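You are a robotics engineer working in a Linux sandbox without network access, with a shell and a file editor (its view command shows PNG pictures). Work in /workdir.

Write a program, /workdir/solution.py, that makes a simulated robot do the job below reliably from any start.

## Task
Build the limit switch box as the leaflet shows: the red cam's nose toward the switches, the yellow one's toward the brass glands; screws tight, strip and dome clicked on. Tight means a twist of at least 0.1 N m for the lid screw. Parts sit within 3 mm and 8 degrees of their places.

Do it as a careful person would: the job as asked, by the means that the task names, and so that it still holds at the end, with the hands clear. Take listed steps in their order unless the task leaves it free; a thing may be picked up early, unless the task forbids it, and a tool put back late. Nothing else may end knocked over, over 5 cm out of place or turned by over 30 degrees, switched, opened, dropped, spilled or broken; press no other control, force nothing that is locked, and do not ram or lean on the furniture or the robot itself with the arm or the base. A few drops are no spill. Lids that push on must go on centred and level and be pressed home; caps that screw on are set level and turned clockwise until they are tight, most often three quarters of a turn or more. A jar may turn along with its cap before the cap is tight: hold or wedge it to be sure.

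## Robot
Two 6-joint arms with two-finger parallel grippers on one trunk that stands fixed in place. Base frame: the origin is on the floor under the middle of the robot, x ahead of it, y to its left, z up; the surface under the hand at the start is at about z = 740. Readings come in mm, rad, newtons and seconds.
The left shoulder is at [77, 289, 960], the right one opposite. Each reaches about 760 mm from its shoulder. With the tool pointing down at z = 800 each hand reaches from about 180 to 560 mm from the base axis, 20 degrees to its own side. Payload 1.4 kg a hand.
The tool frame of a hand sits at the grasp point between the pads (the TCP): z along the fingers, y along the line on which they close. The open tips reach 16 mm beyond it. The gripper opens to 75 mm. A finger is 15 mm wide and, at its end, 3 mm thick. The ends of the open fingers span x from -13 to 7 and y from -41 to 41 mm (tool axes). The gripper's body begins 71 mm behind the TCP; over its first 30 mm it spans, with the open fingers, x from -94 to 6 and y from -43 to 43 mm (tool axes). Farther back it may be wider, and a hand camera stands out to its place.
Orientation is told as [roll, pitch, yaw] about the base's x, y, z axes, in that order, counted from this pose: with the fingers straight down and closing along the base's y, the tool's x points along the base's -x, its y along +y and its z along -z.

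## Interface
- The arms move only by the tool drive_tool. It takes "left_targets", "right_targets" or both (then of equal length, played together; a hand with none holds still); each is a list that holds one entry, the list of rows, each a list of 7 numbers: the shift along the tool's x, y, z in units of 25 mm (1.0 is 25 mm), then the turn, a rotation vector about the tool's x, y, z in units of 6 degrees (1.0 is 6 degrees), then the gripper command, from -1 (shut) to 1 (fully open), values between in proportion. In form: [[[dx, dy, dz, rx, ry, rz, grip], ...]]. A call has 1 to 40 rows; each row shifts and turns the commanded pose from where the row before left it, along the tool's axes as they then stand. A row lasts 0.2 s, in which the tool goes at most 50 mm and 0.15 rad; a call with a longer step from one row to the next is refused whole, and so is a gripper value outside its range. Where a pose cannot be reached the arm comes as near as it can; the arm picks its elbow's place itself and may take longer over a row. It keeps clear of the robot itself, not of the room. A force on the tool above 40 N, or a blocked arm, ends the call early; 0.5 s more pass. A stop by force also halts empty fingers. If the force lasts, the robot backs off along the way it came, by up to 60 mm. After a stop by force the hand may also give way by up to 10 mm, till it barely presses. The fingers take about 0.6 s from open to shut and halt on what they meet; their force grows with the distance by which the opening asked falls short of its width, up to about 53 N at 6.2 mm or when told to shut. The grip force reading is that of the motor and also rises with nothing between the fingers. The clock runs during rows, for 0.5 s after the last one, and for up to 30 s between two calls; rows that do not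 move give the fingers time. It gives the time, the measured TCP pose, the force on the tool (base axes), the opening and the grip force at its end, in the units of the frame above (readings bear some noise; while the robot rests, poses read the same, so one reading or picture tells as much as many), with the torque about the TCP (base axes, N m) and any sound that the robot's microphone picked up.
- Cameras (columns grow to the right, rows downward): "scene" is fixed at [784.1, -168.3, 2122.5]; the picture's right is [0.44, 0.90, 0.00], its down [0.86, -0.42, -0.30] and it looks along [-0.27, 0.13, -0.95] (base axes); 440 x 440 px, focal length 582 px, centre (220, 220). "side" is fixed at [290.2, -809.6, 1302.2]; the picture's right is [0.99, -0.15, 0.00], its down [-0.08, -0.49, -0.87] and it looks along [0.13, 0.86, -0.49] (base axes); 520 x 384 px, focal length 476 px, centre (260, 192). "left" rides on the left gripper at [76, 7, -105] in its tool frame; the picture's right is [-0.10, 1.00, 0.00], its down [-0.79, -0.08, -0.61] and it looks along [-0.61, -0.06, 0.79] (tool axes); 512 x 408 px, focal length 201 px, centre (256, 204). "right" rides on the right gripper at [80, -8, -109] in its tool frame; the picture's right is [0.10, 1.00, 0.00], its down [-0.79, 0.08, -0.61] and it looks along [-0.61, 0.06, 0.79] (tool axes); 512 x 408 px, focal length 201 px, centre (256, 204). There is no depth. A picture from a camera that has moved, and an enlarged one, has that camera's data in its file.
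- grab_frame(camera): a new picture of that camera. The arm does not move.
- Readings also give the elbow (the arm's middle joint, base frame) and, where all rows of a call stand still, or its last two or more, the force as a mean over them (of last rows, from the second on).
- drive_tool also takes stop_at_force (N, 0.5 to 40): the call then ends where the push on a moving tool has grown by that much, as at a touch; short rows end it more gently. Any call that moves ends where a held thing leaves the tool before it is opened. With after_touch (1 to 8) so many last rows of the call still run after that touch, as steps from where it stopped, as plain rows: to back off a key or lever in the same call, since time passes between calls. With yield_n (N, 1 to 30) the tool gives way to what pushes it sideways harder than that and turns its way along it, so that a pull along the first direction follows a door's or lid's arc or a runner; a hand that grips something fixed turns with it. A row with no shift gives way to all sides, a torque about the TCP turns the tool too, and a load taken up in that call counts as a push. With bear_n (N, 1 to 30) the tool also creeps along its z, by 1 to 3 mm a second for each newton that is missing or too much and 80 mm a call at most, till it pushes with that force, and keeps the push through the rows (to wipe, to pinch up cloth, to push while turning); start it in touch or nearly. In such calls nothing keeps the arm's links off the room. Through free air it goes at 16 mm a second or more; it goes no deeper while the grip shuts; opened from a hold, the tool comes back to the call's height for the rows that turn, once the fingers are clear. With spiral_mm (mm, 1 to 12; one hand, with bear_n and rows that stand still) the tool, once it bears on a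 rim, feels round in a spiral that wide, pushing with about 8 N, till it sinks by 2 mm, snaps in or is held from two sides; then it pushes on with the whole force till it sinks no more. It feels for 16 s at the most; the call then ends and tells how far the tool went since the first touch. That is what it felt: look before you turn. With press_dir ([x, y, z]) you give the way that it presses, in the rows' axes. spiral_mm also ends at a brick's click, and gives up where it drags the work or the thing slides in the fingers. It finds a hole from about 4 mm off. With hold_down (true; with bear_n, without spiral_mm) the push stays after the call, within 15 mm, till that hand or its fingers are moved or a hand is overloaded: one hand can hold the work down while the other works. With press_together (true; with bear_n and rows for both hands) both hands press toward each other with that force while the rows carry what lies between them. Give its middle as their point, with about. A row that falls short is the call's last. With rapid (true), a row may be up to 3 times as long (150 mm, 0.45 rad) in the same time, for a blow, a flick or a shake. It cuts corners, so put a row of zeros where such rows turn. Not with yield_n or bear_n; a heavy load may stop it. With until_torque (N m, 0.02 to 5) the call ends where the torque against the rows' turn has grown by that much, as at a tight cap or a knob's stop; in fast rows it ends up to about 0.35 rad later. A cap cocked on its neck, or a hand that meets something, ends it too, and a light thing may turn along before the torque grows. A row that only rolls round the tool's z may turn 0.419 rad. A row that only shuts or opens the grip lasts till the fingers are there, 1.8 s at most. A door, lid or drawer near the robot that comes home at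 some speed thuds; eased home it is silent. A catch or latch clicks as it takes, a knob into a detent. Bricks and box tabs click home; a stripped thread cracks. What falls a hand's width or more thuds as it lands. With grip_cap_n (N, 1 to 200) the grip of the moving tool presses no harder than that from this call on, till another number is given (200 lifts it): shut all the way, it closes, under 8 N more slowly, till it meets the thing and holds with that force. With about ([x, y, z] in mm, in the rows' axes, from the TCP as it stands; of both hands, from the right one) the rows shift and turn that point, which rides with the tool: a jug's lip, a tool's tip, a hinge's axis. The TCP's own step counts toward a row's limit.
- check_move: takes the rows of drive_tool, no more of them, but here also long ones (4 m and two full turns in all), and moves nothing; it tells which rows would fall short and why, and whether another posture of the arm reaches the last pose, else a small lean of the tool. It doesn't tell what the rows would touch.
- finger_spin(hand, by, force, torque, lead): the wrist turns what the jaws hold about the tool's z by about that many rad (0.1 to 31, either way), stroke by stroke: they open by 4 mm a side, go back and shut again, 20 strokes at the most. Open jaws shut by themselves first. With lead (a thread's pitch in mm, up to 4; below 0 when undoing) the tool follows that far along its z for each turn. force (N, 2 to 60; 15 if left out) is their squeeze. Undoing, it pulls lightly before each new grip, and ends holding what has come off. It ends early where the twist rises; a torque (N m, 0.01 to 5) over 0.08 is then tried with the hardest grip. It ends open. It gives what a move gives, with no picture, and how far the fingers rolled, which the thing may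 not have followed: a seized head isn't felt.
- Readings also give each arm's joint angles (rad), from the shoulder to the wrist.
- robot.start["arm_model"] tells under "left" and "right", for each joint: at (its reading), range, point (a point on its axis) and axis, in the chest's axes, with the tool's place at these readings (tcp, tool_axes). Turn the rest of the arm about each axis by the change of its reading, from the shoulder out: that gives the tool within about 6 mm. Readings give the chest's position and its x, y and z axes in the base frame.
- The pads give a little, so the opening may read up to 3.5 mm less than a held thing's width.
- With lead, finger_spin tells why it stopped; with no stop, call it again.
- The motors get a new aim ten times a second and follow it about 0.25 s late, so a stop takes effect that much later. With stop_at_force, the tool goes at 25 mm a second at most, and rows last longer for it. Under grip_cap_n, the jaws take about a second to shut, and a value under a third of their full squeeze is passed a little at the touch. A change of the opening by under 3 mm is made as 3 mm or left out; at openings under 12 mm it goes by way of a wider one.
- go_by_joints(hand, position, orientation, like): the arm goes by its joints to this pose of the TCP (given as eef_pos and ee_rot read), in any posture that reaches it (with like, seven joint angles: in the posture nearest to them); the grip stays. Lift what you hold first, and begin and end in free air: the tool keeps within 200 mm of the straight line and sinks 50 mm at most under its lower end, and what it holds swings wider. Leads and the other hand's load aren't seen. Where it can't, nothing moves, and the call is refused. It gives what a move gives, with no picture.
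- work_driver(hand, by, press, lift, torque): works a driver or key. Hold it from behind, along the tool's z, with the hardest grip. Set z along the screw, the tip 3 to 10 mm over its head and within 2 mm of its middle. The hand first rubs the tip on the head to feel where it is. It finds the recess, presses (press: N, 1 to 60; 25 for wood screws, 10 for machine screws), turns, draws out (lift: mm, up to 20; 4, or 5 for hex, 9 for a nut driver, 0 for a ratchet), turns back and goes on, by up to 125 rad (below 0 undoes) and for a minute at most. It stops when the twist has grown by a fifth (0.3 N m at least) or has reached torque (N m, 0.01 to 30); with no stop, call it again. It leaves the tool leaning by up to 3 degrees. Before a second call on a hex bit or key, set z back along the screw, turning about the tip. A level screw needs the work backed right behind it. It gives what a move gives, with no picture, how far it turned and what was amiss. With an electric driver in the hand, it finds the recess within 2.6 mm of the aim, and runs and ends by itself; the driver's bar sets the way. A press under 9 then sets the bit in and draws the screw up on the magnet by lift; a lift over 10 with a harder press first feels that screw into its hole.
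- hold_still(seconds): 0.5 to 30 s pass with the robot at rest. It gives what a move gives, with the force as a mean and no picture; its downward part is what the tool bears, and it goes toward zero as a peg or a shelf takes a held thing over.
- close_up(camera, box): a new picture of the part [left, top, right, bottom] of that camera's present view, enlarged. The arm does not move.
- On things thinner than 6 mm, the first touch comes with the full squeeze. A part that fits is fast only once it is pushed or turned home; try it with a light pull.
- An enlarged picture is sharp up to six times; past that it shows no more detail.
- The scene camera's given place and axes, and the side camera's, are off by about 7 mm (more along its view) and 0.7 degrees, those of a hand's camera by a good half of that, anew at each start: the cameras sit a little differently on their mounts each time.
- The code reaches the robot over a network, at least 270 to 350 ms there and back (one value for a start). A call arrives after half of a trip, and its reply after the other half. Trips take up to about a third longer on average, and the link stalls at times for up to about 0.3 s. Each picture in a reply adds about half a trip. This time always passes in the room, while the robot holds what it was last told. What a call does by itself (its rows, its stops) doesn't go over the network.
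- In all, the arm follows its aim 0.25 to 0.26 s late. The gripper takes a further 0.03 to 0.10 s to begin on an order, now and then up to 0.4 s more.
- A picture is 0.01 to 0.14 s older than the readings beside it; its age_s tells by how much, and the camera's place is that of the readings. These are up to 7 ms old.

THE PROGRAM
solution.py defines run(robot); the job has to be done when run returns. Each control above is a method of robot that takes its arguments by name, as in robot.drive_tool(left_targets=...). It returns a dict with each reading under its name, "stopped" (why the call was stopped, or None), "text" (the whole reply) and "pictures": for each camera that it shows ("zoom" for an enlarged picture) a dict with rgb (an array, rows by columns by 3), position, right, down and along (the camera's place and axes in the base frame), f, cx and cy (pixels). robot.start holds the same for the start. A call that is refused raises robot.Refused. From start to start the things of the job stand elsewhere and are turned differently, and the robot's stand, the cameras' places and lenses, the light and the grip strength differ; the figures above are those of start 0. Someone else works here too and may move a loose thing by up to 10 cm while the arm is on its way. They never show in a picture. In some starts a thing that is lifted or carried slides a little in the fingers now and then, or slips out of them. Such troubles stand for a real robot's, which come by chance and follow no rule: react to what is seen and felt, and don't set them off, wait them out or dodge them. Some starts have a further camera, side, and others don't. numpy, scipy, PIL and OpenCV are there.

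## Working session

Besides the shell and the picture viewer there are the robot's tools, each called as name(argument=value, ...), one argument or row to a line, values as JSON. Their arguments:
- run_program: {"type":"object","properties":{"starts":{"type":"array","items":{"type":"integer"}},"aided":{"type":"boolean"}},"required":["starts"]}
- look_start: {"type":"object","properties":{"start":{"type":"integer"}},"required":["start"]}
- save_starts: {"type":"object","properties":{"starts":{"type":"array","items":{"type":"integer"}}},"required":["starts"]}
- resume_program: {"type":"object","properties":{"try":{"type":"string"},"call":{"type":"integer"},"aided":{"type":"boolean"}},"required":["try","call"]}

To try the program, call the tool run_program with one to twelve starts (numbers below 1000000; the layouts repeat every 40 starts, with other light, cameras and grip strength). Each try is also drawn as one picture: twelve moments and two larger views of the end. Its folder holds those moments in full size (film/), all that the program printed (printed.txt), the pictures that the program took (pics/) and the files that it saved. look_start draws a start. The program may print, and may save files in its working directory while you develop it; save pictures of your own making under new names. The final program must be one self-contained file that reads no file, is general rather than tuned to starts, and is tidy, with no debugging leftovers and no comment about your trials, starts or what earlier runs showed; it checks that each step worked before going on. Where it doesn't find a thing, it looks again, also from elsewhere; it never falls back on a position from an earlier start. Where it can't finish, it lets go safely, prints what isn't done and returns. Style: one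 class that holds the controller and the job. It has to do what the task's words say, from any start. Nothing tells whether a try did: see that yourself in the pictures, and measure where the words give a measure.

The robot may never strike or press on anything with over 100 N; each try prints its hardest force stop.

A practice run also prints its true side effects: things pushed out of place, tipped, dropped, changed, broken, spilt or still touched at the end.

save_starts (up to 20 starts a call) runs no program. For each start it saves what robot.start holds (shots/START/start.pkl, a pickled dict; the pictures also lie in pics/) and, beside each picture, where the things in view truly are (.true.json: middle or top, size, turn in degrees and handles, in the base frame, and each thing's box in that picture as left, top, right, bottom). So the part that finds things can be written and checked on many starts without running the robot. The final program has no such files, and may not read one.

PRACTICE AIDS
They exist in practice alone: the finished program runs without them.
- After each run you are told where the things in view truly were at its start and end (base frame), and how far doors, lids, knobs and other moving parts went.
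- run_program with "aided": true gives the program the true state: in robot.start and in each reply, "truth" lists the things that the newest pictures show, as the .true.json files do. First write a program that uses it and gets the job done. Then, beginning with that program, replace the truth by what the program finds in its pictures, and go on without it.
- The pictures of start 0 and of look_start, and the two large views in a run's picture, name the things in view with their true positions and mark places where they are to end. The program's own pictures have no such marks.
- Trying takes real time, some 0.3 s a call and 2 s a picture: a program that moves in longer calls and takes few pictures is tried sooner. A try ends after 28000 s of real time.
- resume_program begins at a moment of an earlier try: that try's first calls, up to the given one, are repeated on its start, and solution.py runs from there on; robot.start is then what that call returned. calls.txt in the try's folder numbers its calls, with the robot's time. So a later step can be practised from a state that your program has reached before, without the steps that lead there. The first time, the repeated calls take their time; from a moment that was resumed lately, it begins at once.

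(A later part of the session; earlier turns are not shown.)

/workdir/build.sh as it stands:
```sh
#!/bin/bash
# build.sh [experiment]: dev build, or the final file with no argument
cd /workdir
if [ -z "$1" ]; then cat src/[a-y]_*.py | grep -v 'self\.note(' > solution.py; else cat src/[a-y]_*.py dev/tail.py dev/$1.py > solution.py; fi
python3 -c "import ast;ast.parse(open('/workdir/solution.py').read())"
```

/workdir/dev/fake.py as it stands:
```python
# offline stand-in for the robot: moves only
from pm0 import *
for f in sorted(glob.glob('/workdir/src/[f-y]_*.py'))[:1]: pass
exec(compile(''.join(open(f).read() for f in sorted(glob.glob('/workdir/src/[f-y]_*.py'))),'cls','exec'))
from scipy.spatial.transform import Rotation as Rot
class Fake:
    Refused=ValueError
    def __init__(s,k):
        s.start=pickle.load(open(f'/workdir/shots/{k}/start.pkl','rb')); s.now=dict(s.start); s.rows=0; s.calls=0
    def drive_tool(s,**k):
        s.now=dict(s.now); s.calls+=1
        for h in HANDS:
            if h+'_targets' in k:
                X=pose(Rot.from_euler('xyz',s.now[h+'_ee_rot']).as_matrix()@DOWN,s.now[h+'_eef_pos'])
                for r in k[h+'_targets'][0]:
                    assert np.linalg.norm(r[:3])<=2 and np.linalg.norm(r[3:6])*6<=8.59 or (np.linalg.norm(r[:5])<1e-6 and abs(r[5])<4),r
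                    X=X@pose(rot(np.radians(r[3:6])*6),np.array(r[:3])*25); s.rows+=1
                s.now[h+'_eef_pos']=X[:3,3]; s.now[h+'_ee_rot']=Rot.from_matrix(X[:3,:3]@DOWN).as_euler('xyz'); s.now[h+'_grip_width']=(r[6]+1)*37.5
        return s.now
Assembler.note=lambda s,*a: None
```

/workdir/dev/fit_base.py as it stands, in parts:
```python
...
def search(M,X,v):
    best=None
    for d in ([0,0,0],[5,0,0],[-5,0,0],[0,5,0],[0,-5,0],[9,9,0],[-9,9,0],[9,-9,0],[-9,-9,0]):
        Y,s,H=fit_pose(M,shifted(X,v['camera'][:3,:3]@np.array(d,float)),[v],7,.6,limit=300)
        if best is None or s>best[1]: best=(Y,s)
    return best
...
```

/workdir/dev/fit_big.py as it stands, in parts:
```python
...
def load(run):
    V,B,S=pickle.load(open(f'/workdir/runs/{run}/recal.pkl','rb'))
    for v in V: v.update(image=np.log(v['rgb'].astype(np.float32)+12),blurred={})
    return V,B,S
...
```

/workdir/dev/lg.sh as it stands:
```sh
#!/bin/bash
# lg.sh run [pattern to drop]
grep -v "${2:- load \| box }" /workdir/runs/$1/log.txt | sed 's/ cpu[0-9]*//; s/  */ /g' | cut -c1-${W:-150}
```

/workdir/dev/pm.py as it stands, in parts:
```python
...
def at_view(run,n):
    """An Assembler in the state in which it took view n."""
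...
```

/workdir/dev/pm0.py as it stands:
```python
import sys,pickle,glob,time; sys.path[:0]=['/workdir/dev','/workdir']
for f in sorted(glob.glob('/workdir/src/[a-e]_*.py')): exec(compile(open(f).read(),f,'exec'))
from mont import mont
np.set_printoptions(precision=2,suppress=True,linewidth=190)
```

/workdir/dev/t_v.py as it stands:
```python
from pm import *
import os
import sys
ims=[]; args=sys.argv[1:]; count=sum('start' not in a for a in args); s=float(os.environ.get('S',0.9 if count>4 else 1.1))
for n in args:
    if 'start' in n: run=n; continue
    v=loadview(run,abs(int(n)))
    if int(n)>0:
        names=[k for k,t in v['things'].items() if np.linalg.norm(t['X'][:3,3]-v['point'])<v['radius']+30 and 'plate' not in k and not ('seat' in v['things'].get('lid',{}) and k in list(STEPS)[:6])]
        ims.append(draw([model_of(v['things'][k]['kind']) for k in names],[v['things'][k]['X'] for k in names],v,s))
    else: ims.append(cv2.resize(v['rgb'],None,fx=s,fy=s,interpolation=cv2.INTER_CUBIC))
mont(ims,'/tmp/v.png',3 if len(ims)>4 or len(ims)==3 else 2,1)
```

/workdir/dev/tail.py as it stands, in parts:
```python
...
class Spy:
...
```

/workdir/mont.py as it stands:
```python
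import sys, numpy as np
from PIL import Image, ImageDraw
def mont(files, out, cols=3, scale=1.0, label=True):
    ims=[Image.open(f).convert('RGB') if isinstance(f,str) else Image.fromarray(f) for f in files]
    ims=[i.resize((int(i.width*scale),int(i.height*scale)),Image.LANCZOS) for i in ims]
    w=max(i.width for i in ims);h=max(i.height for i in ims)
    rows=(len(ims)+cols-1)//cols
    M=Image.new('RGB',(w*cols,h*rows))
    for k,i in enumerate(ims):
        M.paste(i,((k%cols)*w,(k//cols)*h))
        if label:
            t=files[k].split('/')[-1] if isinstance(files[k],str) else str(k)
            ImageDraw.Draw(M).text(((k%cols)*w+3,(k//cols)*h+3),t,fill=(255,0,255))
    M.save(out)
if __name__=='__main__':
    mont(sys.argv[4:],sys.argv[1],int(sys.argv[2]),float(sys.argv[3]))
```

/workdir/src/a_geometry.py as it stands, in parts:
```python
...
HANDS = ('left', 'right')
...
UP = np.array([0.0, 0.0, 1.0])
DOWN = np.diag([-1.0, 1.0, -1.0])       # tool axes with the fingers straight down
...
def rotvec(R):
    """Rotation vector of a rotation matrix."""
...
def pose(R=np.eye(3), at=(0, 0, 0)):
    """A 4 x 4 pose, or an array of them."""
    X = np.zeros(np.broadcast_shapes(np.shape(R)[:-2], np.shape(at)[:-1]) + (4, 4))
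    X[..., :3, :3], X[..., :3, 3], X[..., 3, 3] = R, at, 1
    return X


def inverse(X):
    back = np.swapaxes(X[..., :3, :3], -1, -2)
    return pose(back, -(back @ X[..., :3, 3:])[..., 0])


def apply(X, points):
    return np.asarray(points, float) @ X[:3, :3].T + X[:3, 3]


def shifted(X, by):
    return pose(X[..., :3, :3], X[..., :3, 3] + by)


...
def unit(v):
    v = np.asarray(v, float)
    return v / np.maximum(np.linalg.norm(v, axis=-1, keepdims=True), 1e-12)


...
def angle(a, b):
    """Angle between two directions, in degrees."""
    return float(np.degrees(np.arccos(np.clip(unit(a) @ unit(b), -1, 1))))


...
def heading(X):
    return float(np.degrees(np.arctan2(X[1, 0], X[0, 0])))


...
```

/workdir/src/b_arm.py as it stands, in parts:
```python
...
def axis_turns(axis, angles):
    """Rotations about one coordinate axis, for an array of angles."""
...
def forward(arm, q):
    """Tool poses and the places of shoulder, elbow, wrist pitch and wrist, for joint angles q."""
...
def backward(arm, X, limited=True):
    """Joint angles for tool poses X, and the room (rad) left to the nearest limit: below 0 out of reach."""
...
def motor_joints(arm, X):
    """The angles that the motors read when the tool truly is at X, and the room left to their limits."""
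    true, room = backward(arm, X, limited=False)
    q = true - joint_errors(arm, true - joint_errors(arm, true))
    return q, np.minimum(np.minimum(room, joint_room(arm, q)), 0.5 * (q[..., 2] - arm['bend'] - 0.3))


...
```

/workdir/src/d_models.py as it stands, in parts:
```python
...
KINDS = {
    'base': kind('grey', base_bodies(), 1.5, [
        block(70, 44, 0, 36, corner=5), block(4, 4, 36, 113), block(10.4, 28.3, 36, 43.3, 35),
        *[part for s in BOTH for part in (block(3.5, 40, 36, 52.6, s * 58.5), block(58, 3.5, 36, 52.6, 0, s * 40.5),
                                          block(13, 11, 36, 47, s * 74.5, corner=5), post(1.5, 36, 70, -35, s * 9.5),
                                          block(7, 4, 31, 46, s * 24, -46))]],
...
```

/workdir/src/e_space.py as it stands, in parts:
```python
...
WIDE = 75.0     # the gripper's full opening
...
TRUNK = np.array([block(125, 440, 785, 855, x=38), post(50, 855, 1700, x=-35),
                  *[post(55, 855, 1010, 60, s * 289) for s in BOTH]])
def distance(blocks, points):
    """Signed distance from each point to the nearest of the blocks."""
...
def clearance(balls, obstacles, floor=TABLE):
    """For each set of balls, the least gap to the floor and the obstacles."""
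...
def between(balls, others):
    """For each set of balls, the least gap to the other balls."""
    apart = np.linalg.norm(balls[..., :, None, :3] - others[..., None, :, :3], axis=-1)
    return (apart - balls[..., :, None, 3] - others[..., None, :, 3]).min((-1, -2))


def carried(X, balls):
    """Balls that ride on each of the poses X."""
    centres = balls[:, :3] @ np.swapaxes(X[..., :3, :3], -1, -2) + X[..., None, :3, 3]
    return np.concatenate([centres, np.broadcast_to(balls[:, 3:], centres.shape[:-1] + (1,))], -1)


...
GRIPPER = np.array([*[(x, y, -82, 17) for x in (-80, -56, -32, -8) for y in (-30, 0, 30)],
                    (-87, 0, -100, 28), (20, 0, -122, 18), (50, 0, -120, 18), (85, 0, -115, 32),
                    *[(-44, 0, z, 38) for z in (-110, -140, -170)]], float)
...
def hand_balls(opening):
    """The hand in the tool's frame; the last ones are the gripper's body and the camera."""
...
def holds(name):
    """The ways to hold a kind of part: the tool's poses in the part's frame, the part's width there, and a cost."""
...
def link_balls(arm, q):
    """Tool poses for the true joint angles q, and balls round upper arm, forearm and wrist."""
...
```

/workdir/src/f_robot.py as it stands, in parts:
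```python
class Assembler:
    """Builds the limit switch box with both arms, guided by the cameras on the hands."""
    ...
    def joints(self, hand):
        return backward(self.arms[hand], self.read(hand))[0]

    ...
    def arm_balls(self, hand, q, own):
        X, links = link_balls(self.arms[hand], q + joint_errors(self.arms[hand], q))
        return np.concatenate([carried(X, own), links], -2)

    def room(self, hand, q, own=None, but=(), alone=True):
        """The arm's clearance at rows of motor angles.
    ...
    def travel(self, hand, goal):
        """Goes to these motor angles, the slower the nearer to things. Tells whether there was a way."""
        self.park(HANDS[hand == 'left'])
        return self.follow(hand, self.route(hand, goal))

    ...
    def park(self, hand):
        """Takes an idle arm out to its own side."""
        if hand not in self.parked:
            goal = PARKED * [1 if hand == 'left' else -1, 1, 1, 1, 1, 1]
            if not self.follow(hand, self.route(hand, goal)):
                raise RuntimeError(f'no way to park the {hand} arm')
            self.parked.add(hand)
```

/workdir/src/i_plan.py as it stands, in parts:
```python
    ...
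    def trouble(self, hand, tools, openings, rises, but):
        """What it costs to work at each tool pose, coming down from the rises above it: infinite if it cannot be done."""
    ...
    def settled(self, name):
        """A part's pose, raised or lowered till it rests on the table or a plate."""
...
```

```bash
cd /workdir; W=150 dev/lg.sh 035_start44 " box \| watch " | grep -A16 "STATE second_screw"; W=150 dev/lg.sh 035_start52 " box \| watch " | grep -A52 "STATE second_screw";  W=150 dev/lg.sh 035_start54 " box " | grep -B6 "^ \[239\]"
```

```text
[898 1846s] STATE second_screw
 [909] drive_tool {'grip_cap_n': 200} None 
[909 1888s] grip driver 41.7 42 60.4 [-0.44 -0.13 -1.22]
[911 1895s] sag [-1.4 -0.66 -2.44 -0.07 0.46 -0.29] [-3.0, 0.7, -4.9]
[913 1895s] load driver 0.84 0.9 [ 2.03 0.9 -2.81 -0.36 0.72 0.16]
[913 1895s] SLID [ 1.97 0.84 -0.35 -0.49 0.17 -0.18]
[913 1895s] DRIVING first screw 0.9 30.17
 [921] drive_tool {} None right hand out of reach, approached as far as the arm can: row 8 (row 8: the arm would meet the robot's body; short by 4.0 m
[921 1920s] MISHAP the right arm was stopped on its way
[927 1935s] DRIVING first screw 0.9 30.17
 [935] drive_tool {} None right hand out of reach, approached as far as the arm can: row 7 (row 7: the arm would meet the robot's body; short by 8.0 m
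[935 1966s] MISHAP the right arm was stopped on its way
[941 1980s] DRIVING first screw 0.91 30.17
 [948] drive_tool {} None right hand out of reach, approached as far as the arm can: row 7 (row 7: the arm would meet the robot's body; short by 4.0 m
[948 2002s] MISHAP the right arm was stopped on its way
[954 2018s] DRIVING first screw 0.9 30.17
 [962] drive_tool {} None right hand out of reach, approached as far as the arm can: row 8 (row 8: the arm would meet the robot's body; short by 7.0 m
[838 1725s] STATE second_screw
 [848] drive_tool {'grip_cap_n': 200} None 
[848 1758s] grip driver 41.9 42 51.6 [-0.68 -0.25 0.12]
[850 1765s] sag [ 0.41 -0.55 -2.51 0.12 0.34 0.06] [-0.5, -0.3, -3.6]
[852 1765s] load driver 0.95 0.95 [ 1.8 0.39 -2.24 -0.26 1.26 -0.09]
[852 1765s] SLID [ 1.8 0.39 -2.29 -0.27 1.26 -0.1 ]
[852 1765s] DRIVING first screw 1.15 31.27
[860 1795s] HOLD [-3.87 -4.1 -3.51 -0.79 -0.15 0.59] [-0.5, -0.7, 19.4]
[862 1795s] load driver 0.92 0.92 [ 0.11 -0.06 -0.39 -0.3 -0.13 -0.54]
[862 1795s] SLID [ 0.11 -0.06 -0.5 -0.34 -0.14 -0.63]
[865 1800s] load driver 0.99 0.98 [ 0.11 -0.06 -0.34 -0.01 0.03 -0.12]
[866 1800s] OFFSET [ 1.52 -1.1 23.81 -1.09 0.04 0.01] [0.9, -1.7, -2.1]
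[869 1805s] load driver 0.93 0.89 [-0.05 -0.12 -0.1 0.33 0.01 0.45]
[870 1805s] OFFSET [-0.48 0.78 6.32 -0.38 0.56 -0.73] [-0.1, 0.1, -3.4]
[873 1810s] load driver 0.92 0.86 [-0. -0.09 -0.17 0.34 0.01 0.5 ]
[874 1810s] OFFSET [-0.24 0.42 8.09 0.26 0.3 -0.02] [0.3, 0.5, -2.4]
[877 1817s] load driver 0.95 0.95 [ 2.28 0.01 -1.83 0.36 1.18 0.62]
[878 1817s] OFFSET [ 2.47 -1.2 1.29 -0.15 -1.08 -0.49] [-0.5, -0.5, 0.6]
[879 1822s] running [ 6.11 -2.56 -1.83] [-0.3, -0.4, 6.5] [0.03, -0.01, 0.01]
[880 1823s] running [ 6.17 -2.15 -2.63] [0.0, 0.1, 5.1] [-0.01, -0.07, 0.0]
[881 1824s] running [ 5.96 -2.25 -3.11] [-0.3, -0.8, 4.3] [-0.12, -0.08, 0.02]
[882 1825s] running [ 6.24 -2.42 -3.4 ] [0.8, -0.4, 3.9] [-0.1, -0.11, -0.04]
[883 1826s] running [ 6.19 -2.44 -3.79] [0.4, -1.1, 3.7] [-0.1, -0.14, 0.01]
[884 1827s] running [ 6.09 -2.18 -4.19] [0.3, -1.5, 3.7] [-0.13, -0.13, -0.01]
[885 1828s] running [ 6.09 -2.18 -4.49] [0.5, -1.4, 3.5] [-0.14, -0.1, 0.03]
[886 1829s] running [ 6.09 -2.18 -4.69] [1.4, -1.4, 3.7] [-0.11, -0.12, 0.0]
[887 1830s] running [ 6.4 -2.43 -4.98] [1.4, -1.6, 2.3] [-0.14, -0.12, -0.02]
[888 1831s] running [ 6.4 -2.43 -5.18] [1.2, -0.8, 0.6] [-0.14, -0.14, 0.01]
[889 1832s] running [ 6.09 -2.63 -6.05] [0.1, -1.8, 1.9] [-0.14, -0.14, 0.01]
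[890 1833s] running [ 6.05 -2.72 -5.95] [0.8, -1.6, 2.3] [-0.19, -0.17, 0.02]
[891 1834s] running [ 6.05 -2.72 -5.95] [-0.1, -1.0, 2.7] [-0.14, -0.12, 0.04]
[892 1835s] running [ 6.05 -2.72 -5.95] [0.3, -1.0, 2.8] [-0.15, -0.11, -0.01]
[893 1836s] running [ 6.13 -2.76 -5.95] [0.8, -0.8, 3.0] [-0.15, -0.16, 0.02]
[901 1855s] MISHAP the first screw did not come tight
[907 1866s] DRIVING first screw 1.24 32.3
[914 1891s] HOLD [ 1.29 -2.41 -2.62 -0.96 -0.96 -0.25] [-0.7, -1.3, 19.6]
[916 1891s] load driver 0.97 0.98 [-0.32 -0.21 1.22 0.27 0.08 0.5 ]
[916 1891s] SLID [-0.33 -0.21 1.51 0.31 0.13 0.6 ]
[919 1896s] load driver 0.94 0.96 [ 0.06 0.03 0.02 -0.18 0.03 -0.29]
[919 1896s] SLID [-0.48 -0.06 -0.35 -0.14 -0.4 -0.47]
[920 1896s] OFFSET [ 1.82 -1.18 22.06 -0.3 0.05 0.42] [-0.7, 0.7, -3.4]
[923 1901s] load driver 0.97 0.97 [ 0.76 0.07 -0.09 -0.18 0.48 -0.19]
[924 1901s] OFFSET [ 0.38 -0.07 7.27 -0.94 -0.02 0.33] [-0.4, 0.7, -3.3]
[927 1908s] load driver 0.89 0.89 [ 0.71 -0.05 -0.64 -0.17 0.34 -0.41]
[928 1908s] OFFSET [-0.09 0.32 -2.83 -0.28 0.11 -0.01] [0.4, -0.7, -2.4]
 [929] drive_tool {} None heard: click
[929 1913s] running [ 3.52 -2.39 -6.26] [-1.4, -0.6, 5.9] [-0.18, -0.01, 0.32]
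[937 1929s] CONFIRM first screw 0.85 [-0.26 -0.22 0.63 0.04 -0.09 -0.02]
[937 1929s] STATE tighten_the_first_screw
[937 1929s] DRIVING second screw 0.94 31.19
 [945] drive_tool {} None right hand out of reach, approached as far as the arm can: row 11 (row 11: the arm would meet the robot's body; short by 4.0
[945 1957s] MISHAP the right arm was stopped on its way
[952 1974s] DRIVING second screw 0.93 31.19
[228 491s] OFFSET [ 0.42 0.35 -0.03 0.27 0.22 0.08] [0.0, 1.2, 0.1]
[233 498s] CONFIRM lower switch 1.16 [-0.3 -0.51 0.3 0.21 -0.45 0.11]
[233 498s] STATE lower_switch
[233 498s] PLAN spacer left 2.72 False 28 15.0
[236 509s] watch spacer 1.03 0.32 [-0.99 -0.32 -0.7 ]
[238 513s] watch spacer 1.07 0.39 [ 0.84 0.53 -0.51]
 [239] drive_tool {} None left hand out of reach, approached as far as the arm can: row 2 (row 2: the arm would meet the robot's body; short by 5.0 mm
```

```bash
cd /workdir/dev; export OMP_NUM_THREADS=1 OPENBLAS_NUM_THREADS=1; cat > exp7.py <<'E'


def run(robot):
    a = Assembler(Spy(robot))
    for h in HANDS: a.park(h)
    rng = np.random.default_rng(int(os.getcwd().split('start')[-1])); out = []
    own = hand_balls(WIDE)

    def balls(h, q):
        X, links = link_balls(a.arms[h], q)
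        return np.concatenate([carried(X, own), links], -2)

    def ask(h, qs, other):
        path = forward(a.arms[h], np.vstack([a.aim[h], qs]))[0]
        rows = [np.round([*(s[:3, 3] / 25), *(np.degrees(rotvec(s)) / 6), 1], 5).tolist() for s in inverse(path[:-1]) @ path[1:]]
        try:
            r = robot.check_move(**{f'{h}_targets': [rows]})
            out.append((h, qs, other, r['text']))
        except robot.Refused as e:
            print(e)

    def sample(h, box, n=4000):
        p = rng.uniform(*box, (n, 3))
        R = axis_turns(2, rng.uniform(0, 6.3, n)) @ axis_turns(1, rng.uniform(-0.9, 0.9, n)) @ DOWN
        q, s = backward(a.arms[h], pose(R, p))
        return q[s > 0.06]

    t0 = time.time()
    for h in HANDS:
        q = sample(h, ([140, -500, 750], [400, 500, 900]), 20000)
        c = clearance(balls(h, q), [(np.eye(4), TRUNK)], 0)
        q = q[(c < -15) & (c > -45)]; n = 0
        for g in q:
            X = forward(a.arms[h], g)[0]
            qs, s = backward(a.arms[h], shifted(np.tile(X, (33, 1, 1)), np.linspace(110, 0, 33)[:, None] * unit([1, 0, rng.uniform(0, 0.7)])))
            if s.min() > 0.05:
                ask(h, np.vstack([np.linspace(a.aim[h], qs[0], 8)[1:-1], qs]), None); n += 1
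            if n > 70: break
    print(len(out), time.time() - t0, out[0][3], out[1][3])
    for k in range(4):
        o = HANDS[k % 2]; h = HANDS[1 - k % 2]
        q = sample(o, ([260, -80, 930], [400, 120, 1000]))
        for g in q[a.room(o, q) > 25]:
            if a.travel(o, g): break
        ob = balls(o, a.joints(o)); q = sample(h, ([230, -150, 830], [480, 180, 900]), 8000)
        c = np.array([between(balls(h, g)[-40:], ob[-40:]) for g in q]); n = 0
        for g in q[(c < -15) & (c > -50)]:
            X = forward(a.arms[h], g)[0]
            qs, s = backward(a.arms[h], shifted(np.tile(X, (33, 1, 1)), np.linspace(130, 0, 33)[:, None] * np.array([0, 1 if h == 'left' else -1, 0])))
            if s.min() > 0.05:
                ask(h, np.vstack([np.linspace(a.aim[h], qs[0], 8)[1:-1], qs]), a.joints(o)); n += 1
            if n > 25: break
    pickle.dump((a.arms, out), open('check.pkl', 'wb')); print(len(out), time.time() - t0)
E
cd ..; ./build.sh exp7
```

```text
(no output)
```

run_program(
  starts=[0,1],
  aided=true,
)

```text
start 0: the program ran to its end; ended at 119 s after 255 calls; force stops 0; side effects: none; picture: runs/036_start0/film.png
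truly, at the start (base frame, mm): switch box base middle [465.0, 75.0, 796.0], turned -60.0 degrees; micro switch middle [381.0, 270.0, 756.0], turned -91.0 degrees; micro switch middle [452.0, 239.0, 753.0], turned -91.0 degrees; switch spacer middle [305.0, 108.0, 743.0], turned -127.0 degrees; red cam middle [470.0, 456.0, 748.0], turned -20.0 degrees; yellow cam middle [269.0, 285.0, 748.0], turned 118.0 degrees; switch box lid middle [611.0, -318.0, 774.0], turned -12.0 degrees; beacon drum middle [311.0, -150.0, 752.0], turned 87.0 degrees; terminal strip middle [274.0, 26.0, 748.0], turned 62.0 degrees; lid screw middle [660.0, -191.0, 744.0], turned 12.0 degrees; lid screw middle [426.0, -67.0, 744.0], turned 70.0 degrees; clear dome middle [442.0, -130.0, 760.0], turned 103.0 degrees; electric cross screwdriver middle [556.0, 261.0, 899.0], turned -87.0 degrees; way bar (green end pushed in: it drives in; red: o middle [551.0, 261.0, 848.0], slid to 5.0 (shut -5.0, open 5.0); leaflet middle [746.0, 78.0, 873.0], turned -82.0 degrees
truly, at the end (base frame, mm): switch box base middle [465.0, 75.0, 796.0], turned -60.0 degrees; micro switch middle [381.0, 270.0, 756.0], turned -91.0 degrees; micro switch middle [452.0, 239.0, 753.0], turned -91.0 degrees; switch spacer middle [305.0, 108.0, 743.0], turned -127.0 degrees; red cam middle [470.0, 456.0, 748.0], turned -20.0 degrees; yellow cam middle [269.0, 285.0, 748.0], turned 118.0 degrees; switch box lid middle [611.0, -318.0, 774.0], turned -12.0 degrees; beacon drum middle [311.0, -150.0, 752.0], turned 87.0 degrees; terminal strip middle [274.0, 26.0, 748.0], turned 62.0 degrees; lid screw middle [660.0, -191.0, 744.0], turned 12.0 degrees; lid screw middle [426.0, -67.0, 744.0], turned 70.0 degrees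; clear dome middle [442.0, -130.0, 760.0], turned 103.0 degrees; electric cross screwdriver middle [556.0, 261.0, 899.0], turned -87.0 degrees; way bar (green end pushed in: it drives in; red: o middle [551.0, 261.0, 848.0], slid to 5.0 (shut -5.0, open 5.0); electric cross screwdriver shaft middle [557.0, 261.0, 795.0], turned to 0.0 degrees (shut 0.0, open 360.0)
truly, parts that move: way bar (green end pushed in: it drives in; red: o slides from -5 (shut) to 5 (open) mm: 5 at the start, 5 to 5 on the way, 5 at the end; electric cross screwdriver shaft turns from 0 (shut) to 360 (open) degrees: 0 at the start, 0 to 0 on the way, 0 at the end
142 63.194968938827515 left hand would fall short: row 30, 31, 32, 33, 34, 35, 36, 37, 38, 39 (row 30: the arm would meet the robot's body; short by 4.0 mm and 0.0 rad; no clear posture reaches the last pose from here) left hand would fall short: row 13, 14, 15, 16, 17, 18, 19, 20, 21, 22, 23, 24, 25, 26, 27, 28, 29, 30, 31, 32, 33, 34, 35, 36, 37, 38, 39 (row 13: the arm would meet the robot's body; short by 3.0 mm and 0.0 rad; no clear posture reaches the last pose from here)
246 152.91175413131714

start 1: the program ran to its end; ended at 149 s after 255 calls; force stops 0; side effects: none; picture: runs/036_start1/film.png
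truly, at the start (base frame, mm): switch box base middle [440.0, 34.0, 796.0], turned 177.0 degrees; micro switch middle [344.0, 359.0, 757.0], turned -106.0 degrees; micro switch middle [378.0, 284.0, 753.0], turned -96.0 degrees; switch spacer middle [339.0, 117.0, 743.0], turned -87.0 degrees; red cam middle [255.0, 314.0, 748.0], turned -84.0 degrees; yellow cam middle [489.0, 257.0, 748.0], turned -59.0 degrees; switch box lid middle [522.0, -235.0, 775.0], turned 4.0 degrees; beacon drum middle [431.0, -139.0, 760.0], turned -72.0 degrees; terminal strip middle [410.0, 374.0, 756.0], turned -46.0 degrees; lid screw middle [303.0, 33.0, 744.0], turned -149.0 degrees; lid screw middle [237.0, 42.0, 744.0], turned -163.0 degrees; clear dome middle [315.0, -259.0, 755.0], turned 124.0 degrees; electric cross screwdriver middle [525.0, 348.0, 899.0], turned -87.0 degrees; way bar (green end pushed in: it drives in; red: o middle [520.0, 348.0, 848.0], slid to 5.0 (shut -5.0, open 5.0); electric cross screwdriver shaft middle [525.0, 348.0, 795.0], turned to 0.0 degrees (shut 0.0, open 360.0); leaflet middle [726.0, 114.0, 873.0], turned -94.0 degrees
truly, at the end (base frame, mm): switch box base middle [440.0, 34.0, 796.0], turned 177.0 degrees; micro switch middle [344.0, 359.0, 757.0], turned -106.0 degrees; micro switch middle [378.0, 284.0, 753.0], turned -96.0 degrees; switch spacer middle [339.0, 117.0, 743.0], turned -87.0 degrees; red cam middle [255.0, 314.0, 748.0], turned -84.0 degrees; yellow cam middle [489.0, 257.0, 748.0], turned -59.0 degrees; switch box lid middle [522.0, -235.0, 775.0], turned 4.0 degrees; beacon drum middle [431.0, -139.0, 760.0], turned -72.0 degrees; terminal strip middle [410.0, 374.0, 756.0], turned -46.0 degrees; lid screw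 middle [303.0, 33.0, 744.0], turned -149.0 degrees; lid screw middle [237.0, 42.0, 744.0], turned -163.0 degrees; clear dome middle [315.0, -259.0, 755.0], turned 124.0 degrees; electric cross screwdriver middle [525.0, 348.0, 899.0], turned -87.0 degrees
truly, parts that move: way bar (green end pushed in: it drives in; red: o slides from -5 (shut) to 5 (open) mm: 5 at the start, 5 to 5 on the way, 5 at the end; electric cross screwdriver shaft turns from 0 (shut) to 360 (open) degrees: 0 at the start, 0 to 0 on the way, 0 at the end
142 76.20908951759338 left hand would fall short: row 26, 27, 28, 29, 30, 31, 32, 33, 34, 35, 36, 37, 38, 39 (row 26: the arm would meet the robot's body; short by 5.0 mm and 0.0 rad; no clear posture reaches the last pose from here) left hand would fall short: row 19, 20, 21, 22, 23, 24, 25, 26, 27, 28, 29, 30, 31, 32, 33, 34, 35, 36, 37, 38, 39 (row 19: the arm would meet the robot's body; short by 4.0 mm and 0.0 rad; no clear posture reaches the last pose from here)
246 180.18430018424988
```

```bash
cd /workdir/dev; export OMP_NUM_THREADS=1 OPENBLAS_NUM_THREADS=1; cat > t_chk.py <<'E'
from pm import *
import re,collections
np.set_printoptions(precision=1,suppress=True,linewidth=180)
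body,pair=[],[];why=collections.Counter()
for s in (0,1):
    arms,out=pickle.load(open(f'/workdir/runs/036_start{s}/check.pkl','rb'))
    for h,qs,o,t in out:
        m=re.search(r'\(row (\d+): ([^;]*)',t); why[m[2] if m else t[:30]]+=1
        if m and int(m[1])>8:
            k=int(m[1])-1; q=(qs[k-1]+qs[k-2])/2
            if 'body' in m[2]: body.append((arms[h],q))
            if 'other' in m[2] and o is not None: pair.append((arms[h],q,arms[HANDS[h=='left']],o))
own=hand_balls(WIDE)
def balls(arm,q):
    X,l=link_balls(arm,q); return np.concatenate([carried(X,own),l],-2)
if __name__=='__main__':
    print(why,len(body),len(pair))
    by=collections.defaultdict(list)
    for arm,q in body:
        b=balls(arm,q); d=distance(TRUNK,b[:,:3])-b[:,3]; k=d.argmin(); by[k-len(own)+len(GRIPPER)].append((d[k],*b[k,:3]))
    for k,v in sorted(by.items()): v=np.array(v); print(k,len(v),np.percentile(v[:,0],[0,20,50,80,100]))
    by=collections.defaultdict(list)
    for arm,q,arm2,o in pair:
        a,b=balls(arm,q),balls(arm2,o); d=np.linalg.norm(a[:,None,:3]-b[:,:3],axis=-1)-a[:,3:]-b[:,3]; i,j=np.unravel_index(d.argmin(),d.shape)
        by[tuple(sorted((int(i-len(own)+len(GRIPPER)),int(j-len(own)+len(GRIPPER)))))].append(d.min())
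    print(np.percentile(sum(by.values(),[]),[0,20,50,80,95,100]))
    for k,v in sorted(by.items()):
        if len(v)>3 or max(v)>20: print(k,len(v),np.percentile(v,[0,50,100]))
E
python3 t_chk.py
```

```text
Counter({"the arm would meet the robot's body": 279, 'the arm would meet the other arm': 194, 'every row is in reach': 19}) 272 134
-94 2 [3.7 3.8 4.1 4.3 4.4]
-93 3 [2.3 3.  4.  4.9 5.5]
-91 1 [3.5 3.5 3.5 3.5 3.5]
-90 1 [2.6 2.6 2.6 2.6 2.6]
-88 10 [1.3 1.6 3.  4.6 4.9]
-87 15 [0.4 1.1 1.9 2.9 3.9]
-85 1 [2.2 2.2 2.2 2.2 2.2]
-79 1 [2.4 2.4 2.4 2.4 2.4]
-77 1 [1.7 1.7 1.7 1.7 1.7]
-76 2 [1.5 1.6 1.7 1.8 1.9]
-75 1 [2.9 2.9 2.9 2.9 2.9]
-73 1 [-1.7 -1.7 -1.7 -1.7 -1.7]
-68 1 [2.9 2.9 2.9 2.9 2.9]
-67 2 [0.4 1.1 2.1 3.1 3.8]
-66 2 [1.9 2.4 3.1 3.7 4.2]
-65 1 [0.4 0.4 0.4 0.4 0.4]
-56 1 [-0. -0. -0. -0. -0.]
-55 6 [0.7 0.7 2.3 3.7 5.1]
-54 4 [-0.6 -0.5  0.5  1.8  2.4]
-42 5 [-0.4  0.7  1.2  1.9  2.9]
-41 4 [-1.   0.8  2.7  3.6  3.6]
-39 2 [-3.  -2.5 -1.9 -1.2 -0.8]
-38 1 [0.4 0.4 0.4 0.4 0.4]
-32 7 [-4.7  1.6  2.7  3.4  4.7]
-31 2 [-0.7 -0.2  0.6  1.3  1.8]
-30 3 [-3.4 -2.6 -1.5 -1.3 -1.2]
-29 5 [-3.4 -2.7 -1.4 -0.2  1.4]
-28 1 [-5.3 -5.3 -5.3 -5.3 -5.3]
-27 3 [-1.9 -1.   0.5  0.9  1.2]
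-26 1 [-2.6 -2.6 -2.6 -2.6 -2.6]
-22 4 [0.5 1.  2.1 3.2 3.9]
-21 11 [-0.8  0.3  1.5  3.   4.6]
-20 9 [-9.8 -7.2 -2.5  2.   3.9]
-19 14 [-7.5 -3.8 -2.1 -0.2  2. ]
-18 3 [-5.2 -4.2 -2.8 -1.7 -0.9]
-17 2 [-3.2 -3.1 -3.  -2.8 -2.7]
-16 2 [-10.2  -8.5  -5.9  -3.4  -1.7]
-12 11 [-0.5  0.7  2.1  2.6  4.1]
-11 13 [-3.7  0.9  2.1  4.5  5.4]
-10 17 [-3.7  1.1  3.4  4.6 10.7]
-9 12 [-0.3  1.4  3.7  5.3  7.8]
-8 1 [1.4 1.4 1.4 1.4 1.4]
-5 3 [-2.8 -1.6  0.1  1.3  2.1]
-4 1 [-1.2 -1.2 -1.2 -1.2 -1.2]
-2 8 [-1.   1.8  3.2  4.3  4.7]
-1 4 [1.8 2.2 4.2 6.1 6.6]
12 5 [-18.5 -14.4  -1.5   2.6   6.4]
15 56 [-21.2 -16.5 -12.   -4.8  10. ]
18 2 [-7.9 -7.3 -6.5 -5.8 -5.2]
19 1 [4.1 4.1 4.1 4.1 4.1]
27 1 [3.4 3.4 3.4 3.4 3.4]
28 2 [-32.2 -30.6 -28.  -25.5 -23.8]
[-35.1 -18.2 -10.   -4.6   4.5  20.7]
(-20, 27) 4 [-22.   -8.5  -0.1]
(-20, 28) 13 [-18.6 -12.   -5.8]
(-1, 28) 5 [-15.9 -10.4  -4.2]
(15, 26) 5 [-23.  -10.3  -9. ]
(15, 28) 7 [-35.1 -25.1 -17.4]
(21, 28) 2 [17.7 19.2 20.7]
(25, 28) 6 [-18.2  -6.7   0.3]
(26, 28) 17 [-18.3  -9.4  -5. ]
```

```bash
cd /workdir; W=130 dev/lg.sh 035_start54 " box " | grep -A14 "STATE yellow_cam"; W=130 dev/lg.sh 035_start53 " box \| load \|SLID" | grep -B4 "^ \[826\]\|^ \[886\]"; W=130 dev/lg.sh 035_start44 "XX" | grep -B14 -A6 "CONFIRM lid" | head -24; W=130 dev/lg.sh 035_start44 "XX" | grep -B4 "did not get"
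```

```text
[423 851s] STATE yellow_cam
[423 851s] PLAN strip left 1.79 False 48 15.0
[426 862s] watch strip 1.07 0.33 [-4.64 -1.34 -2.99]
[429 869s] watch strip 0.62 0.27 [ 0.39 -0.39 -0.16]
[431 873s] watch strip 0.16 0.06 [ 0.09 -0.12 -0.03]
[431 873s] MISHAP the strip is not where it was
[445 898s] inspect strip 0.99 [182.11 254.48 750.56] -158.89 0.92
[445 898s] PLAN strip left 2.45 False 48 15.0
[448 907s] watch strip 1.08 0.29 [-1.11 -1.91 -1.55]
[450 912s] watch strip 0.94 0.08 [0.25 0.35 0.09]
[452 916s] watch strip 0.36 0.16 [ 0.21 -0.28 0.18]
[452 916s] MISHAP the strip is not where it was
[466 944s] inspect strip 0.97 [180.19 252.33 749.9 ] 21.21 0.72
[466 944s] PLAN strip left 2.8 False 48 15.0
[469 950s] watch strip 1.08 0.2 [ 0.91 0.5 -0.8 ]
[803 1721s] running [ 1.26 -4.39 -6.92] [-0.2, -1.2, 4.2] [-0.18, -0.09, 0.03]
[804 1722s] running [ 1.26 -4.39 -6.92] [0.6, -1.1, 3.6] [-0.18, -0.01, 0.05]
[811 1740s] MISHAP the first screw did not come tight
[817 1751s] DRIVING first screw 1.1 37.47
 [826] drive_tool {} None right hand out of reach, approached as far as the arm can: row 7 (row 7: the arm would meet the other ar
--
 [870] drive_tool {} None right hand out of reach, approached as far as the arm can: row 7 (row 7: the arm would meet the other ar
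[870 1931s] MISHAP the right arm was stopped on its way
[876 1945s] DRIVING first screw 1.11 37.47
[883 1969s] HOLD [ 0.23 -2.75 -2.47 -0.9 -0.43 -0.32] [0.7, -0.7, 17.9]
 [886] drive_tool {} None left hand out of reach, approached as far as the arm can: row 3 (row 3: the arm would meet the other arm
[521 1105s] SLID [-0.06 -0. 0.06 -0.02 -0.03 0.08]
[522 1105s] box 0.66 [-0.59 0.04 -0.42 -0.2 0. -0.04] [0.17 0.2 0.38]
[522 1105s] OFFSET [-0.16 -0.63 74.91 0.32 0.1 -0.06] [-1.1, -0.9, -3.4]
[524 1110s] load lid 0.9 0.9 [-0.05 -0.16 -0.03 0.19 -0.05 -0.02]
[525 1110s] box 0.63 [ 0.12 0.49 0.83 0.12 -0.46 -0.05] [0.13 0.16 0.4 ]
[525 1110s] OFFSET [ 0.52 -0.63 25.39 -0.16 0.39 0.09] [-0.8, 0.7, -2.9]
[528 1118s] load lid 0.88 0.88 [-0. -0.22 0.01 0.23 0. -0.02]
[528 1118s] SLID [-0.01 -0.23 0.01 0.25 -0. -0.02]
[529 1118s] box 0.59 [ 0.3 -0.34 0.04 0.36 0.02 0.21] [0.16 0.16 0.44]
[529 1118s] OFFSET [-0.43 0.39 14.51 -0.47 0.11 -0.6 ] [-0.6, 0.6, -3.4]
[531 1124s] load lid 0.87 0.87 [-0.13 0.11 0. -0.08 -0.1 -0.03]
[532 1124s] box 0.7 [ 0.91 -0.52 -0.37 -0.27 -0.21 -0.47] [0.13 0.12 0.24]
[532 1124s] OFFSET [ 0.56 -0.26 -0.33 0.09 -0.36 0.19] [0.4, 0.3, -2.3]
[537 1130s] box 0.68 [-0.03 -0.2 2.02 0.16 -0.49 0.29] [0.11 0.13 0.44]
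[537 1130s] CONFIRM lid 0.92 [ 0.71 -0.12 -3.35 -0.51 0.84 0.1 ]
[537 1130s] MISHAP the lid is not seen in its seat
[541 1135s] box 0.7 [ 0.33 1.21 -3.24 0.79 -0.56 0.35] [0.15 0.23 0.67]
[545 1147s] box 0.69 [-2.12 4.84 -2.07 3.59 -0.4 -5.13] [0.22 0.24 0.58]
[547 1147s] box 0.63 [ 0.05 -0. 0.36 -0.22 0.09 -0.04] [0.14 0.15 0.41]
[547 1147s] CONFIRM lid 0.87 [-0.6 -0.92 -2.65 1.73 -0.81 0.55]
[547 1147s] STATE lid
[547 1147s] PLAN first screw right 8.52 True 11.0 42.0
[551 1163s] watch first screw 0.99 1.56 [-0.65 -1.13 -2.75]
[553 1167s] watch first screw 1.06 0.34 [-0.22 -0.26 -0.9 ]
[601 1269s] inspect first screw 0.8 [459.8 -6.82 743.68] -136.63 78.77
[601 1269s] PLAN first screw left 3.18 False 11.0 75.0
[604 1276s] watch first screw 0.78 6.94 [-2. -0.47 -0.09]
[606 1281s] watch first screw 0.77 1.12 [0.06 0.46 0.08]
[609 1291s] MISHAP the left hand did not get where it should
```

```bash
cd /workdir/dev; export OMP_NUM_THREADS=1 OPENBLAS_NUM_THREADS=1; python3 t_v.py 035_start54 431 035_start44 536 606 748 035_start50 638 648
```

```text
(no output)
```

View /tmp/v.png

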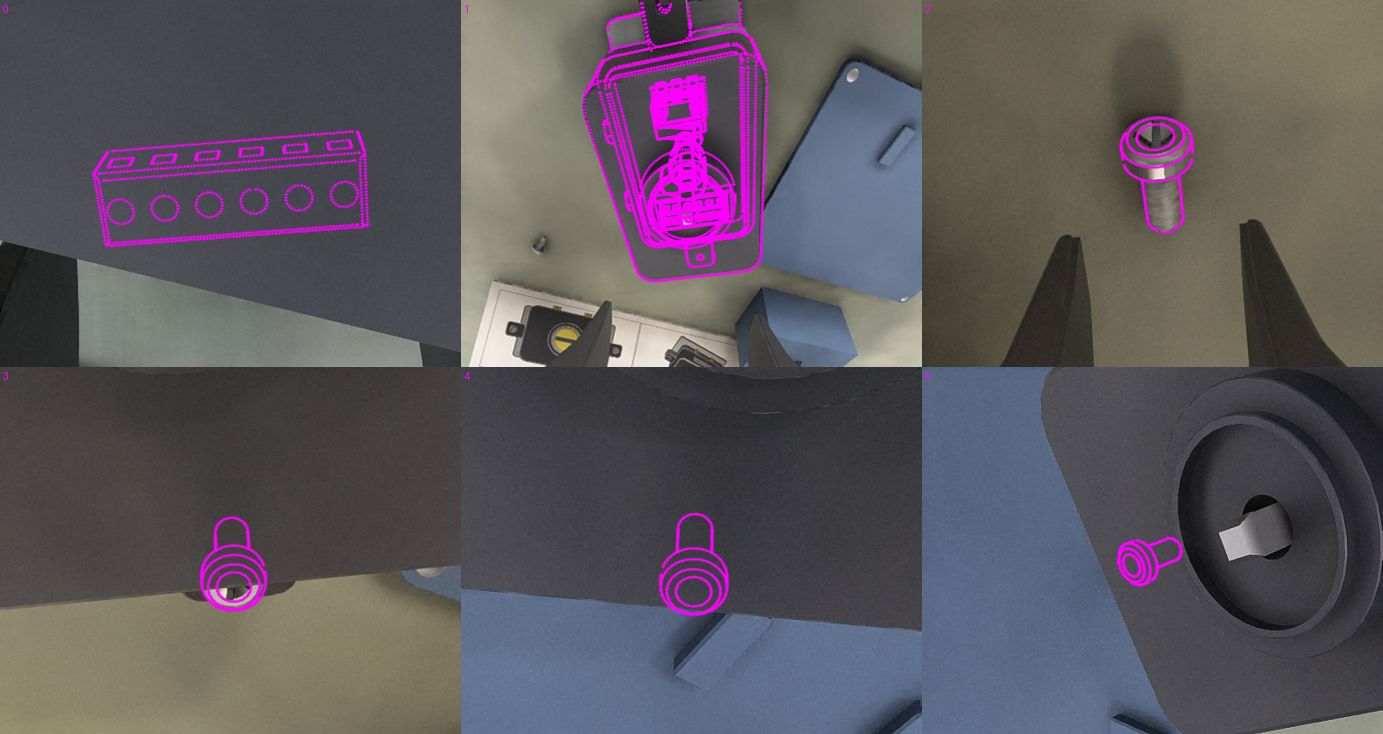

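```bash
cd /workdir/dev; export OMP_NUM_THREADS=1 OPENBLAS_NUM_THREADS=1; cat >> pm.py <<'E'
np.set_printoptions(precision=2,suppress=True,linewidth=180)
def nearest(a,h,q,opening=20,n=3):
    own=hand_balls(opening); b=a.arm_balls(h,q,own); out=[]
    for name,X,bl in [('trunk',np.eye(4),TRUNK)]+[(k,t['X'],KINDS[t['kind']]['blocks']) for k,t in a.things.items()]:
        d=distance(bl,apply(inverse(X),b[:,:3]))-b[:,3]; out.append((round(float(d.min()),1),name,int(d.argmin()-len(own)+len(GRIPPER))))
    return sorted(out)[:n]
E
cat > t_a.py <<'E'
from pm import *
a,v=at_view('035_start44',606); h='left'
for d in (0,10,21,30):
    q,s=motor_joints(a.arms[h],shifted(v['tool'],-d*UP)); print(d,q,s,nearest(a,h,q))
a,v=at_view('035_start48',478); print({k:(t['X'][:3,3].round(),round(heading(t['X']))) for k,t in a.things.items() if k in('strip','stand','leaflet')})
X=a.settled('strip'); tools,w,c=holds('strip'); T=(X@KINDS['strip']['twins'][:,None]@tools).reshape(-1,4,4); w=np.tile(w,2)
q,s=motor_joints(a.arms[h],T); ok=(s>0.0)&(T[:,2,2]<-0.4); print(ok.sum(), (s>0.05).sum())
r=np.array([a.room(h,qq[None],hand_balls(ww+11),['strip'])[0] for qq,ww in zip(q[ok],w[ok])])
for k in np.argsort(-r)[:6]:
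    t=T[ok][k]; print(r[k],s[ok][k],w[ok][k],angle(t[:3,2],-UP),nearest(a,h,q[ok][k],w[ok][k]+11),[a.trouble(h,t[None],w[ok][k]+11,[z],['strip'])[0] for z in (0,10,30,72)])
E
ls ../runs/035_start48/views | tail -2; python3 t_a.py
```

```text
0475.pkl
0477.pkl
0 [-0.73  0.91  1.29  0.83 -0.09 -1.6 ] 0.3766091202766422 [(-4.1, 'lid', -14), (14.3, 'base', -36), (21.3, 'first screw', -88)]
10 [-0.73  0.93  1.3   0.8  -0.09 -1.6 ] 0.3818466304129129 [(-6.2, 'lid', -4), (8.4, 'base', -24), (12.1, 'first screw', -87)]
21 [-0.73  0.95  1.31  0.77 -0.09 -1.6 ] 0.3865925547542458 [(-7.2, 'lid', -4), (3.1, 'base', -24), (3.1, 'first screw', -87)]
30 [-0.73  0.96  1.32  0.75 -0.09 -1.6 ] 0.38969565595961897 [(-12.2, 'lid', 6), (-1.1, 'base', -14), (0.5, 'first screw', -77)]Traceback (most recent call last):
  File "/workdir/dev/t_a.py", line 5, in <module>
    a,v=at_view('035_start48',478); print({k:(t['X'][:3,3].round(),round(heading(t['X']))) for k,t in a.things.items() if k in('strip','stand','leaflet')})
        ~~~~~~~^^^^^^^^^^^^^^^^^^^
  File "/workdir/dev/pm.py", line 84, in at_view
    v=loadview(run,n); f=Fake(int(run.split('start')[1])%40); a=Assembler(f); a.__dict__.update(v['state'])
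  File "/workdir/dev/pm.py", line 73, in loadview
    k=pickle.load(open(f'/workdir/runs/{run}/views/{n:04d}.pkl','rb')); rgb=cv2.imdecode(k.pop('jpg'),1)
                  ~~~~^^^^^^^^^^^^^^^^^^^^^^^^^^^^^^^^^^^^^^^^^^^^^^^
FileNotFoundError: [Errno 2] No such file or directory: '/workdir/runs/035_start48/views/0478.pkl'
```

```bash
cd /workdir/dev; export OMP_NUM_THREADS=1 OPENBLAS_NUM_THREADS=1; sed -i 's/,478)/,477)/; 2,4d' t_a.py; sed -i "1a h='left'" t_a.py; python3 t_a.py; sed -n 1,60p t_plan.py
```

```text
{'leaflet': (array([ 651., -141.,  738.]), -2), 'stand': (array([582., 120., 737.]), -5), 'strip': (array([672., 172., 736.]), -127)}
24 48
-4.926981804119641 0.25684130229587865 14 44.685651427038955 [(-4.9, 'stand', -12), (5.5, 'strip', -78), (22.6, 'driver', 3)] [np.float64(inf), np.float64(inf), np.float64(0.6409881140284278), np.float64(0.7246919435106662)]
-4.926981804119745 0.25684130229587865 14 44.68565142703895 [(-4.9, 'stand', -12), (5.5, 'strip', -78), (22.6, 'driver', 3)] [np.float64(inf), np.float64(inf), np.float64(0.6409881140284276), np.float64(0.7246919435106661)]
-4.939468327029482 0.25721189638495934 14 44.685651427038955 [(-4.9, 'stand', -12), (5.5, 'strip', -82), (22.6, 'driver', 3)] [np.float64(inf), np.float64(inf), np.float64(0.6740010303771183), np.float64(0.7086312263545782)]
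-4.939468327029482 0.25721189638495934 14 44.68565142703895 [(-4.9, 'stand', -12), (5.5, 'strip', -82), (22.6, 'driver', 3)] [np.float64(inf), np.float64(inf), np.float64(0.6740010303771183), np.float64(0.708631226354579)]
-5.132459704557551 0.25398949472848076 14 44.68565142703895 [(-5.1, 'stand', -2), (5.5, 'strip', -78), (22.8, 'driver', 3)] [np.float64(inf), np.float64(inf), np.float64(0.6472591472671723), np.float64(0.7321038253132615)]
-5.132459704557591 0.253989494728481 14 44.685651427038955 [(-5.1, 'stand', -2), (5.5, 'strip', -78), (22.8, 'driver', 3)] [np.float64(inf), np.float64(inf), np.float64(0.6472591472671725), np.float64(0.7321038253132617)]
import sys; sys.path.insert(0,'/workdir/dev')
from pm import *
from fake import Assembler, Fake
for run in sys.argv[1:]:
    s=int(run[9:]); a=Assembler(Fake(s%40)); S=state(run,'survey'); a.__dict__.update(S); out=''
    for n in STEPS:
        if n not in a.things: continue
        out+=f' |{n}:'; t0=time.time()
        for k in range(4):
            try: p=a.plan(n)
            except RuntimeError as e: out+=' NONE'; break
            if 'seat' in p: T=p['seat']@p['tool']; out+=f" {p['hand'][0]} {p['cost']:.1f} w{p['width']:.0f} t{angle(T[:3,2],-UP)*np.sign(T[2,0]):.0f}"; break
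            out+=f" {p['hand'][0]}-put({p['cost']:.0f})"; Y=p['put']; K=KINDS[STEPS[n]['kind']]
            R=min((swing(Y[:3,:3]@tw[:3,:3]@r[2],UP) for r in K['rests'] for tw in K['twins']),key=lambda R:np.linalg.norm(rotvec(R)))
            a.things[n]['X']=pose(R@Y[:3,:3],Y[:3,3])
        if time.time()-t0>4: out+=f' {time.time()-t0:.0f}s'
        a.things[n]['X']=a.things['base']['X']@STEPS[n]['seat']
    print(s,out)
```

```bash
cd /workdir; W=100 dev/lg.sh 035_start43 " box \|XX" | grep -A50 "^\[611" | grep -v load | head -24;  cd dev; ls ../runs/035_start43/views | awk '$1>"0618" && $1<"0634"' | tr '\n' ' '; export OMP_NUM_THREADS=1 OPENBLAS_NUM_THREADS=1; python3 t_v.py 035_start43 619 $(ls ../runs/035_start43/views | awk '$1>"0630"' | head -2 | sed 's/.pkl//; s/^0//')
```

```text
[611 1288s] firm 9.4 48.7
[614 1291s] OFFSET [ 0.98 -1.7 55.22 -0.18 -0.34 -0.04] [3.4, 2.9, 0.0]
[617 1296s] OFFSET [ 0.65 -2.55 34.77 -0.13 -0.24 0. ] [-0.6, -1.2, -0.3]
[620 1301s] OFFSET [-0.92 -2. 14.28 0.51 3.31 -0.14] [0.5, -0.4, -0.3]
[624 1309s] OFFSET [-0.76 0.28 14.07 0.12 0.89 0.07] [-0.3, -0.3, 0.1]
[628 1319s] OFFSET [ 0.64 0.52 11.57 0.29 0.47 0.09] [0.3, 0.0, 1.3]
[632 1327s] OFFSET [ 1.02 -0.19 11.45 0.03 -1. 0.13] [-1.2, -1.1, 3.3]
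[636 1336s] OFFSET [ 0.78 -0.42 11.7 -0.12 -0.53 0.25] [0.1, 0.0, 2.3]
[640 1344s] OFFSET [ 0.93 0.42 13.46 -0.32 -0.23 -0.05] [-1.0, 0.0, 0.5]
[643 1348s] OFFSET [-0.26 0.89 12.3 -0.02 0.67 -0.02] [0.2, 0.1, -0.5]
[646 1353s] OFFSET [-0.1 0.31 13.33 -0.03 -0.18 0.29] [0.6, 0.7, -0.5]
[650 1362s] OFFSET [-0.23 0.04 11.46 0.39 -0.24 0.02] [-0.8, -1.5, 1.5]
[654 1370s] OFFSET [ 0.53 -0.34 11.51 0.13 -0.39 0.06] [0.1, -0.9, 4.0]
[658 1378s] OFFSET [ 0.74 -0.43 11.39 0.13 0.08 0.16] [0.7, -0.1, 4.7]
[661 1383s] OFFSET [-0.23 -0.41 12.73 0.01 0.27 0.25] [-0.8, -0.6, 0.0]
[665 1392s] OFFSET [ 0.77 -0.16 11.43 0.32 -0.65 0.15] [-0.3, 0.7, 3.0]
[669 1400s] OFFSET [ 0.56 -0.39 11.51 0.03 -0.57 0.05] [0.8, -0.4, 4.0]
[673 1408s] OFFSET [-0. -0.2 11.7 -0.07 -0.58 -0.06] [0.9, -0.4, 5.0]
[673 1408s] MISHAP the first screw did not find its guides
[686 1438s] lower 5 6.43 [0.3, 0.2, 0.3]
[687 1440s] lower 2 5.39 [1.8, 3.9, -1.6]
[696 1464s] inspect first screw 0.87 [360.05 318.14 754.41] 154.1 78.08
[696 1464s] PLAN first screw left 2.88 False 11.0 75.0
[699 1471s] watch first screw 0.91 1.08 [-1.84 1.05 -4.15]
0619.pkl 0620.pkl 0623.pkl 0624.pkl 0627.pkl 0628.pkl 0631.pkl 0632.pkl 
```

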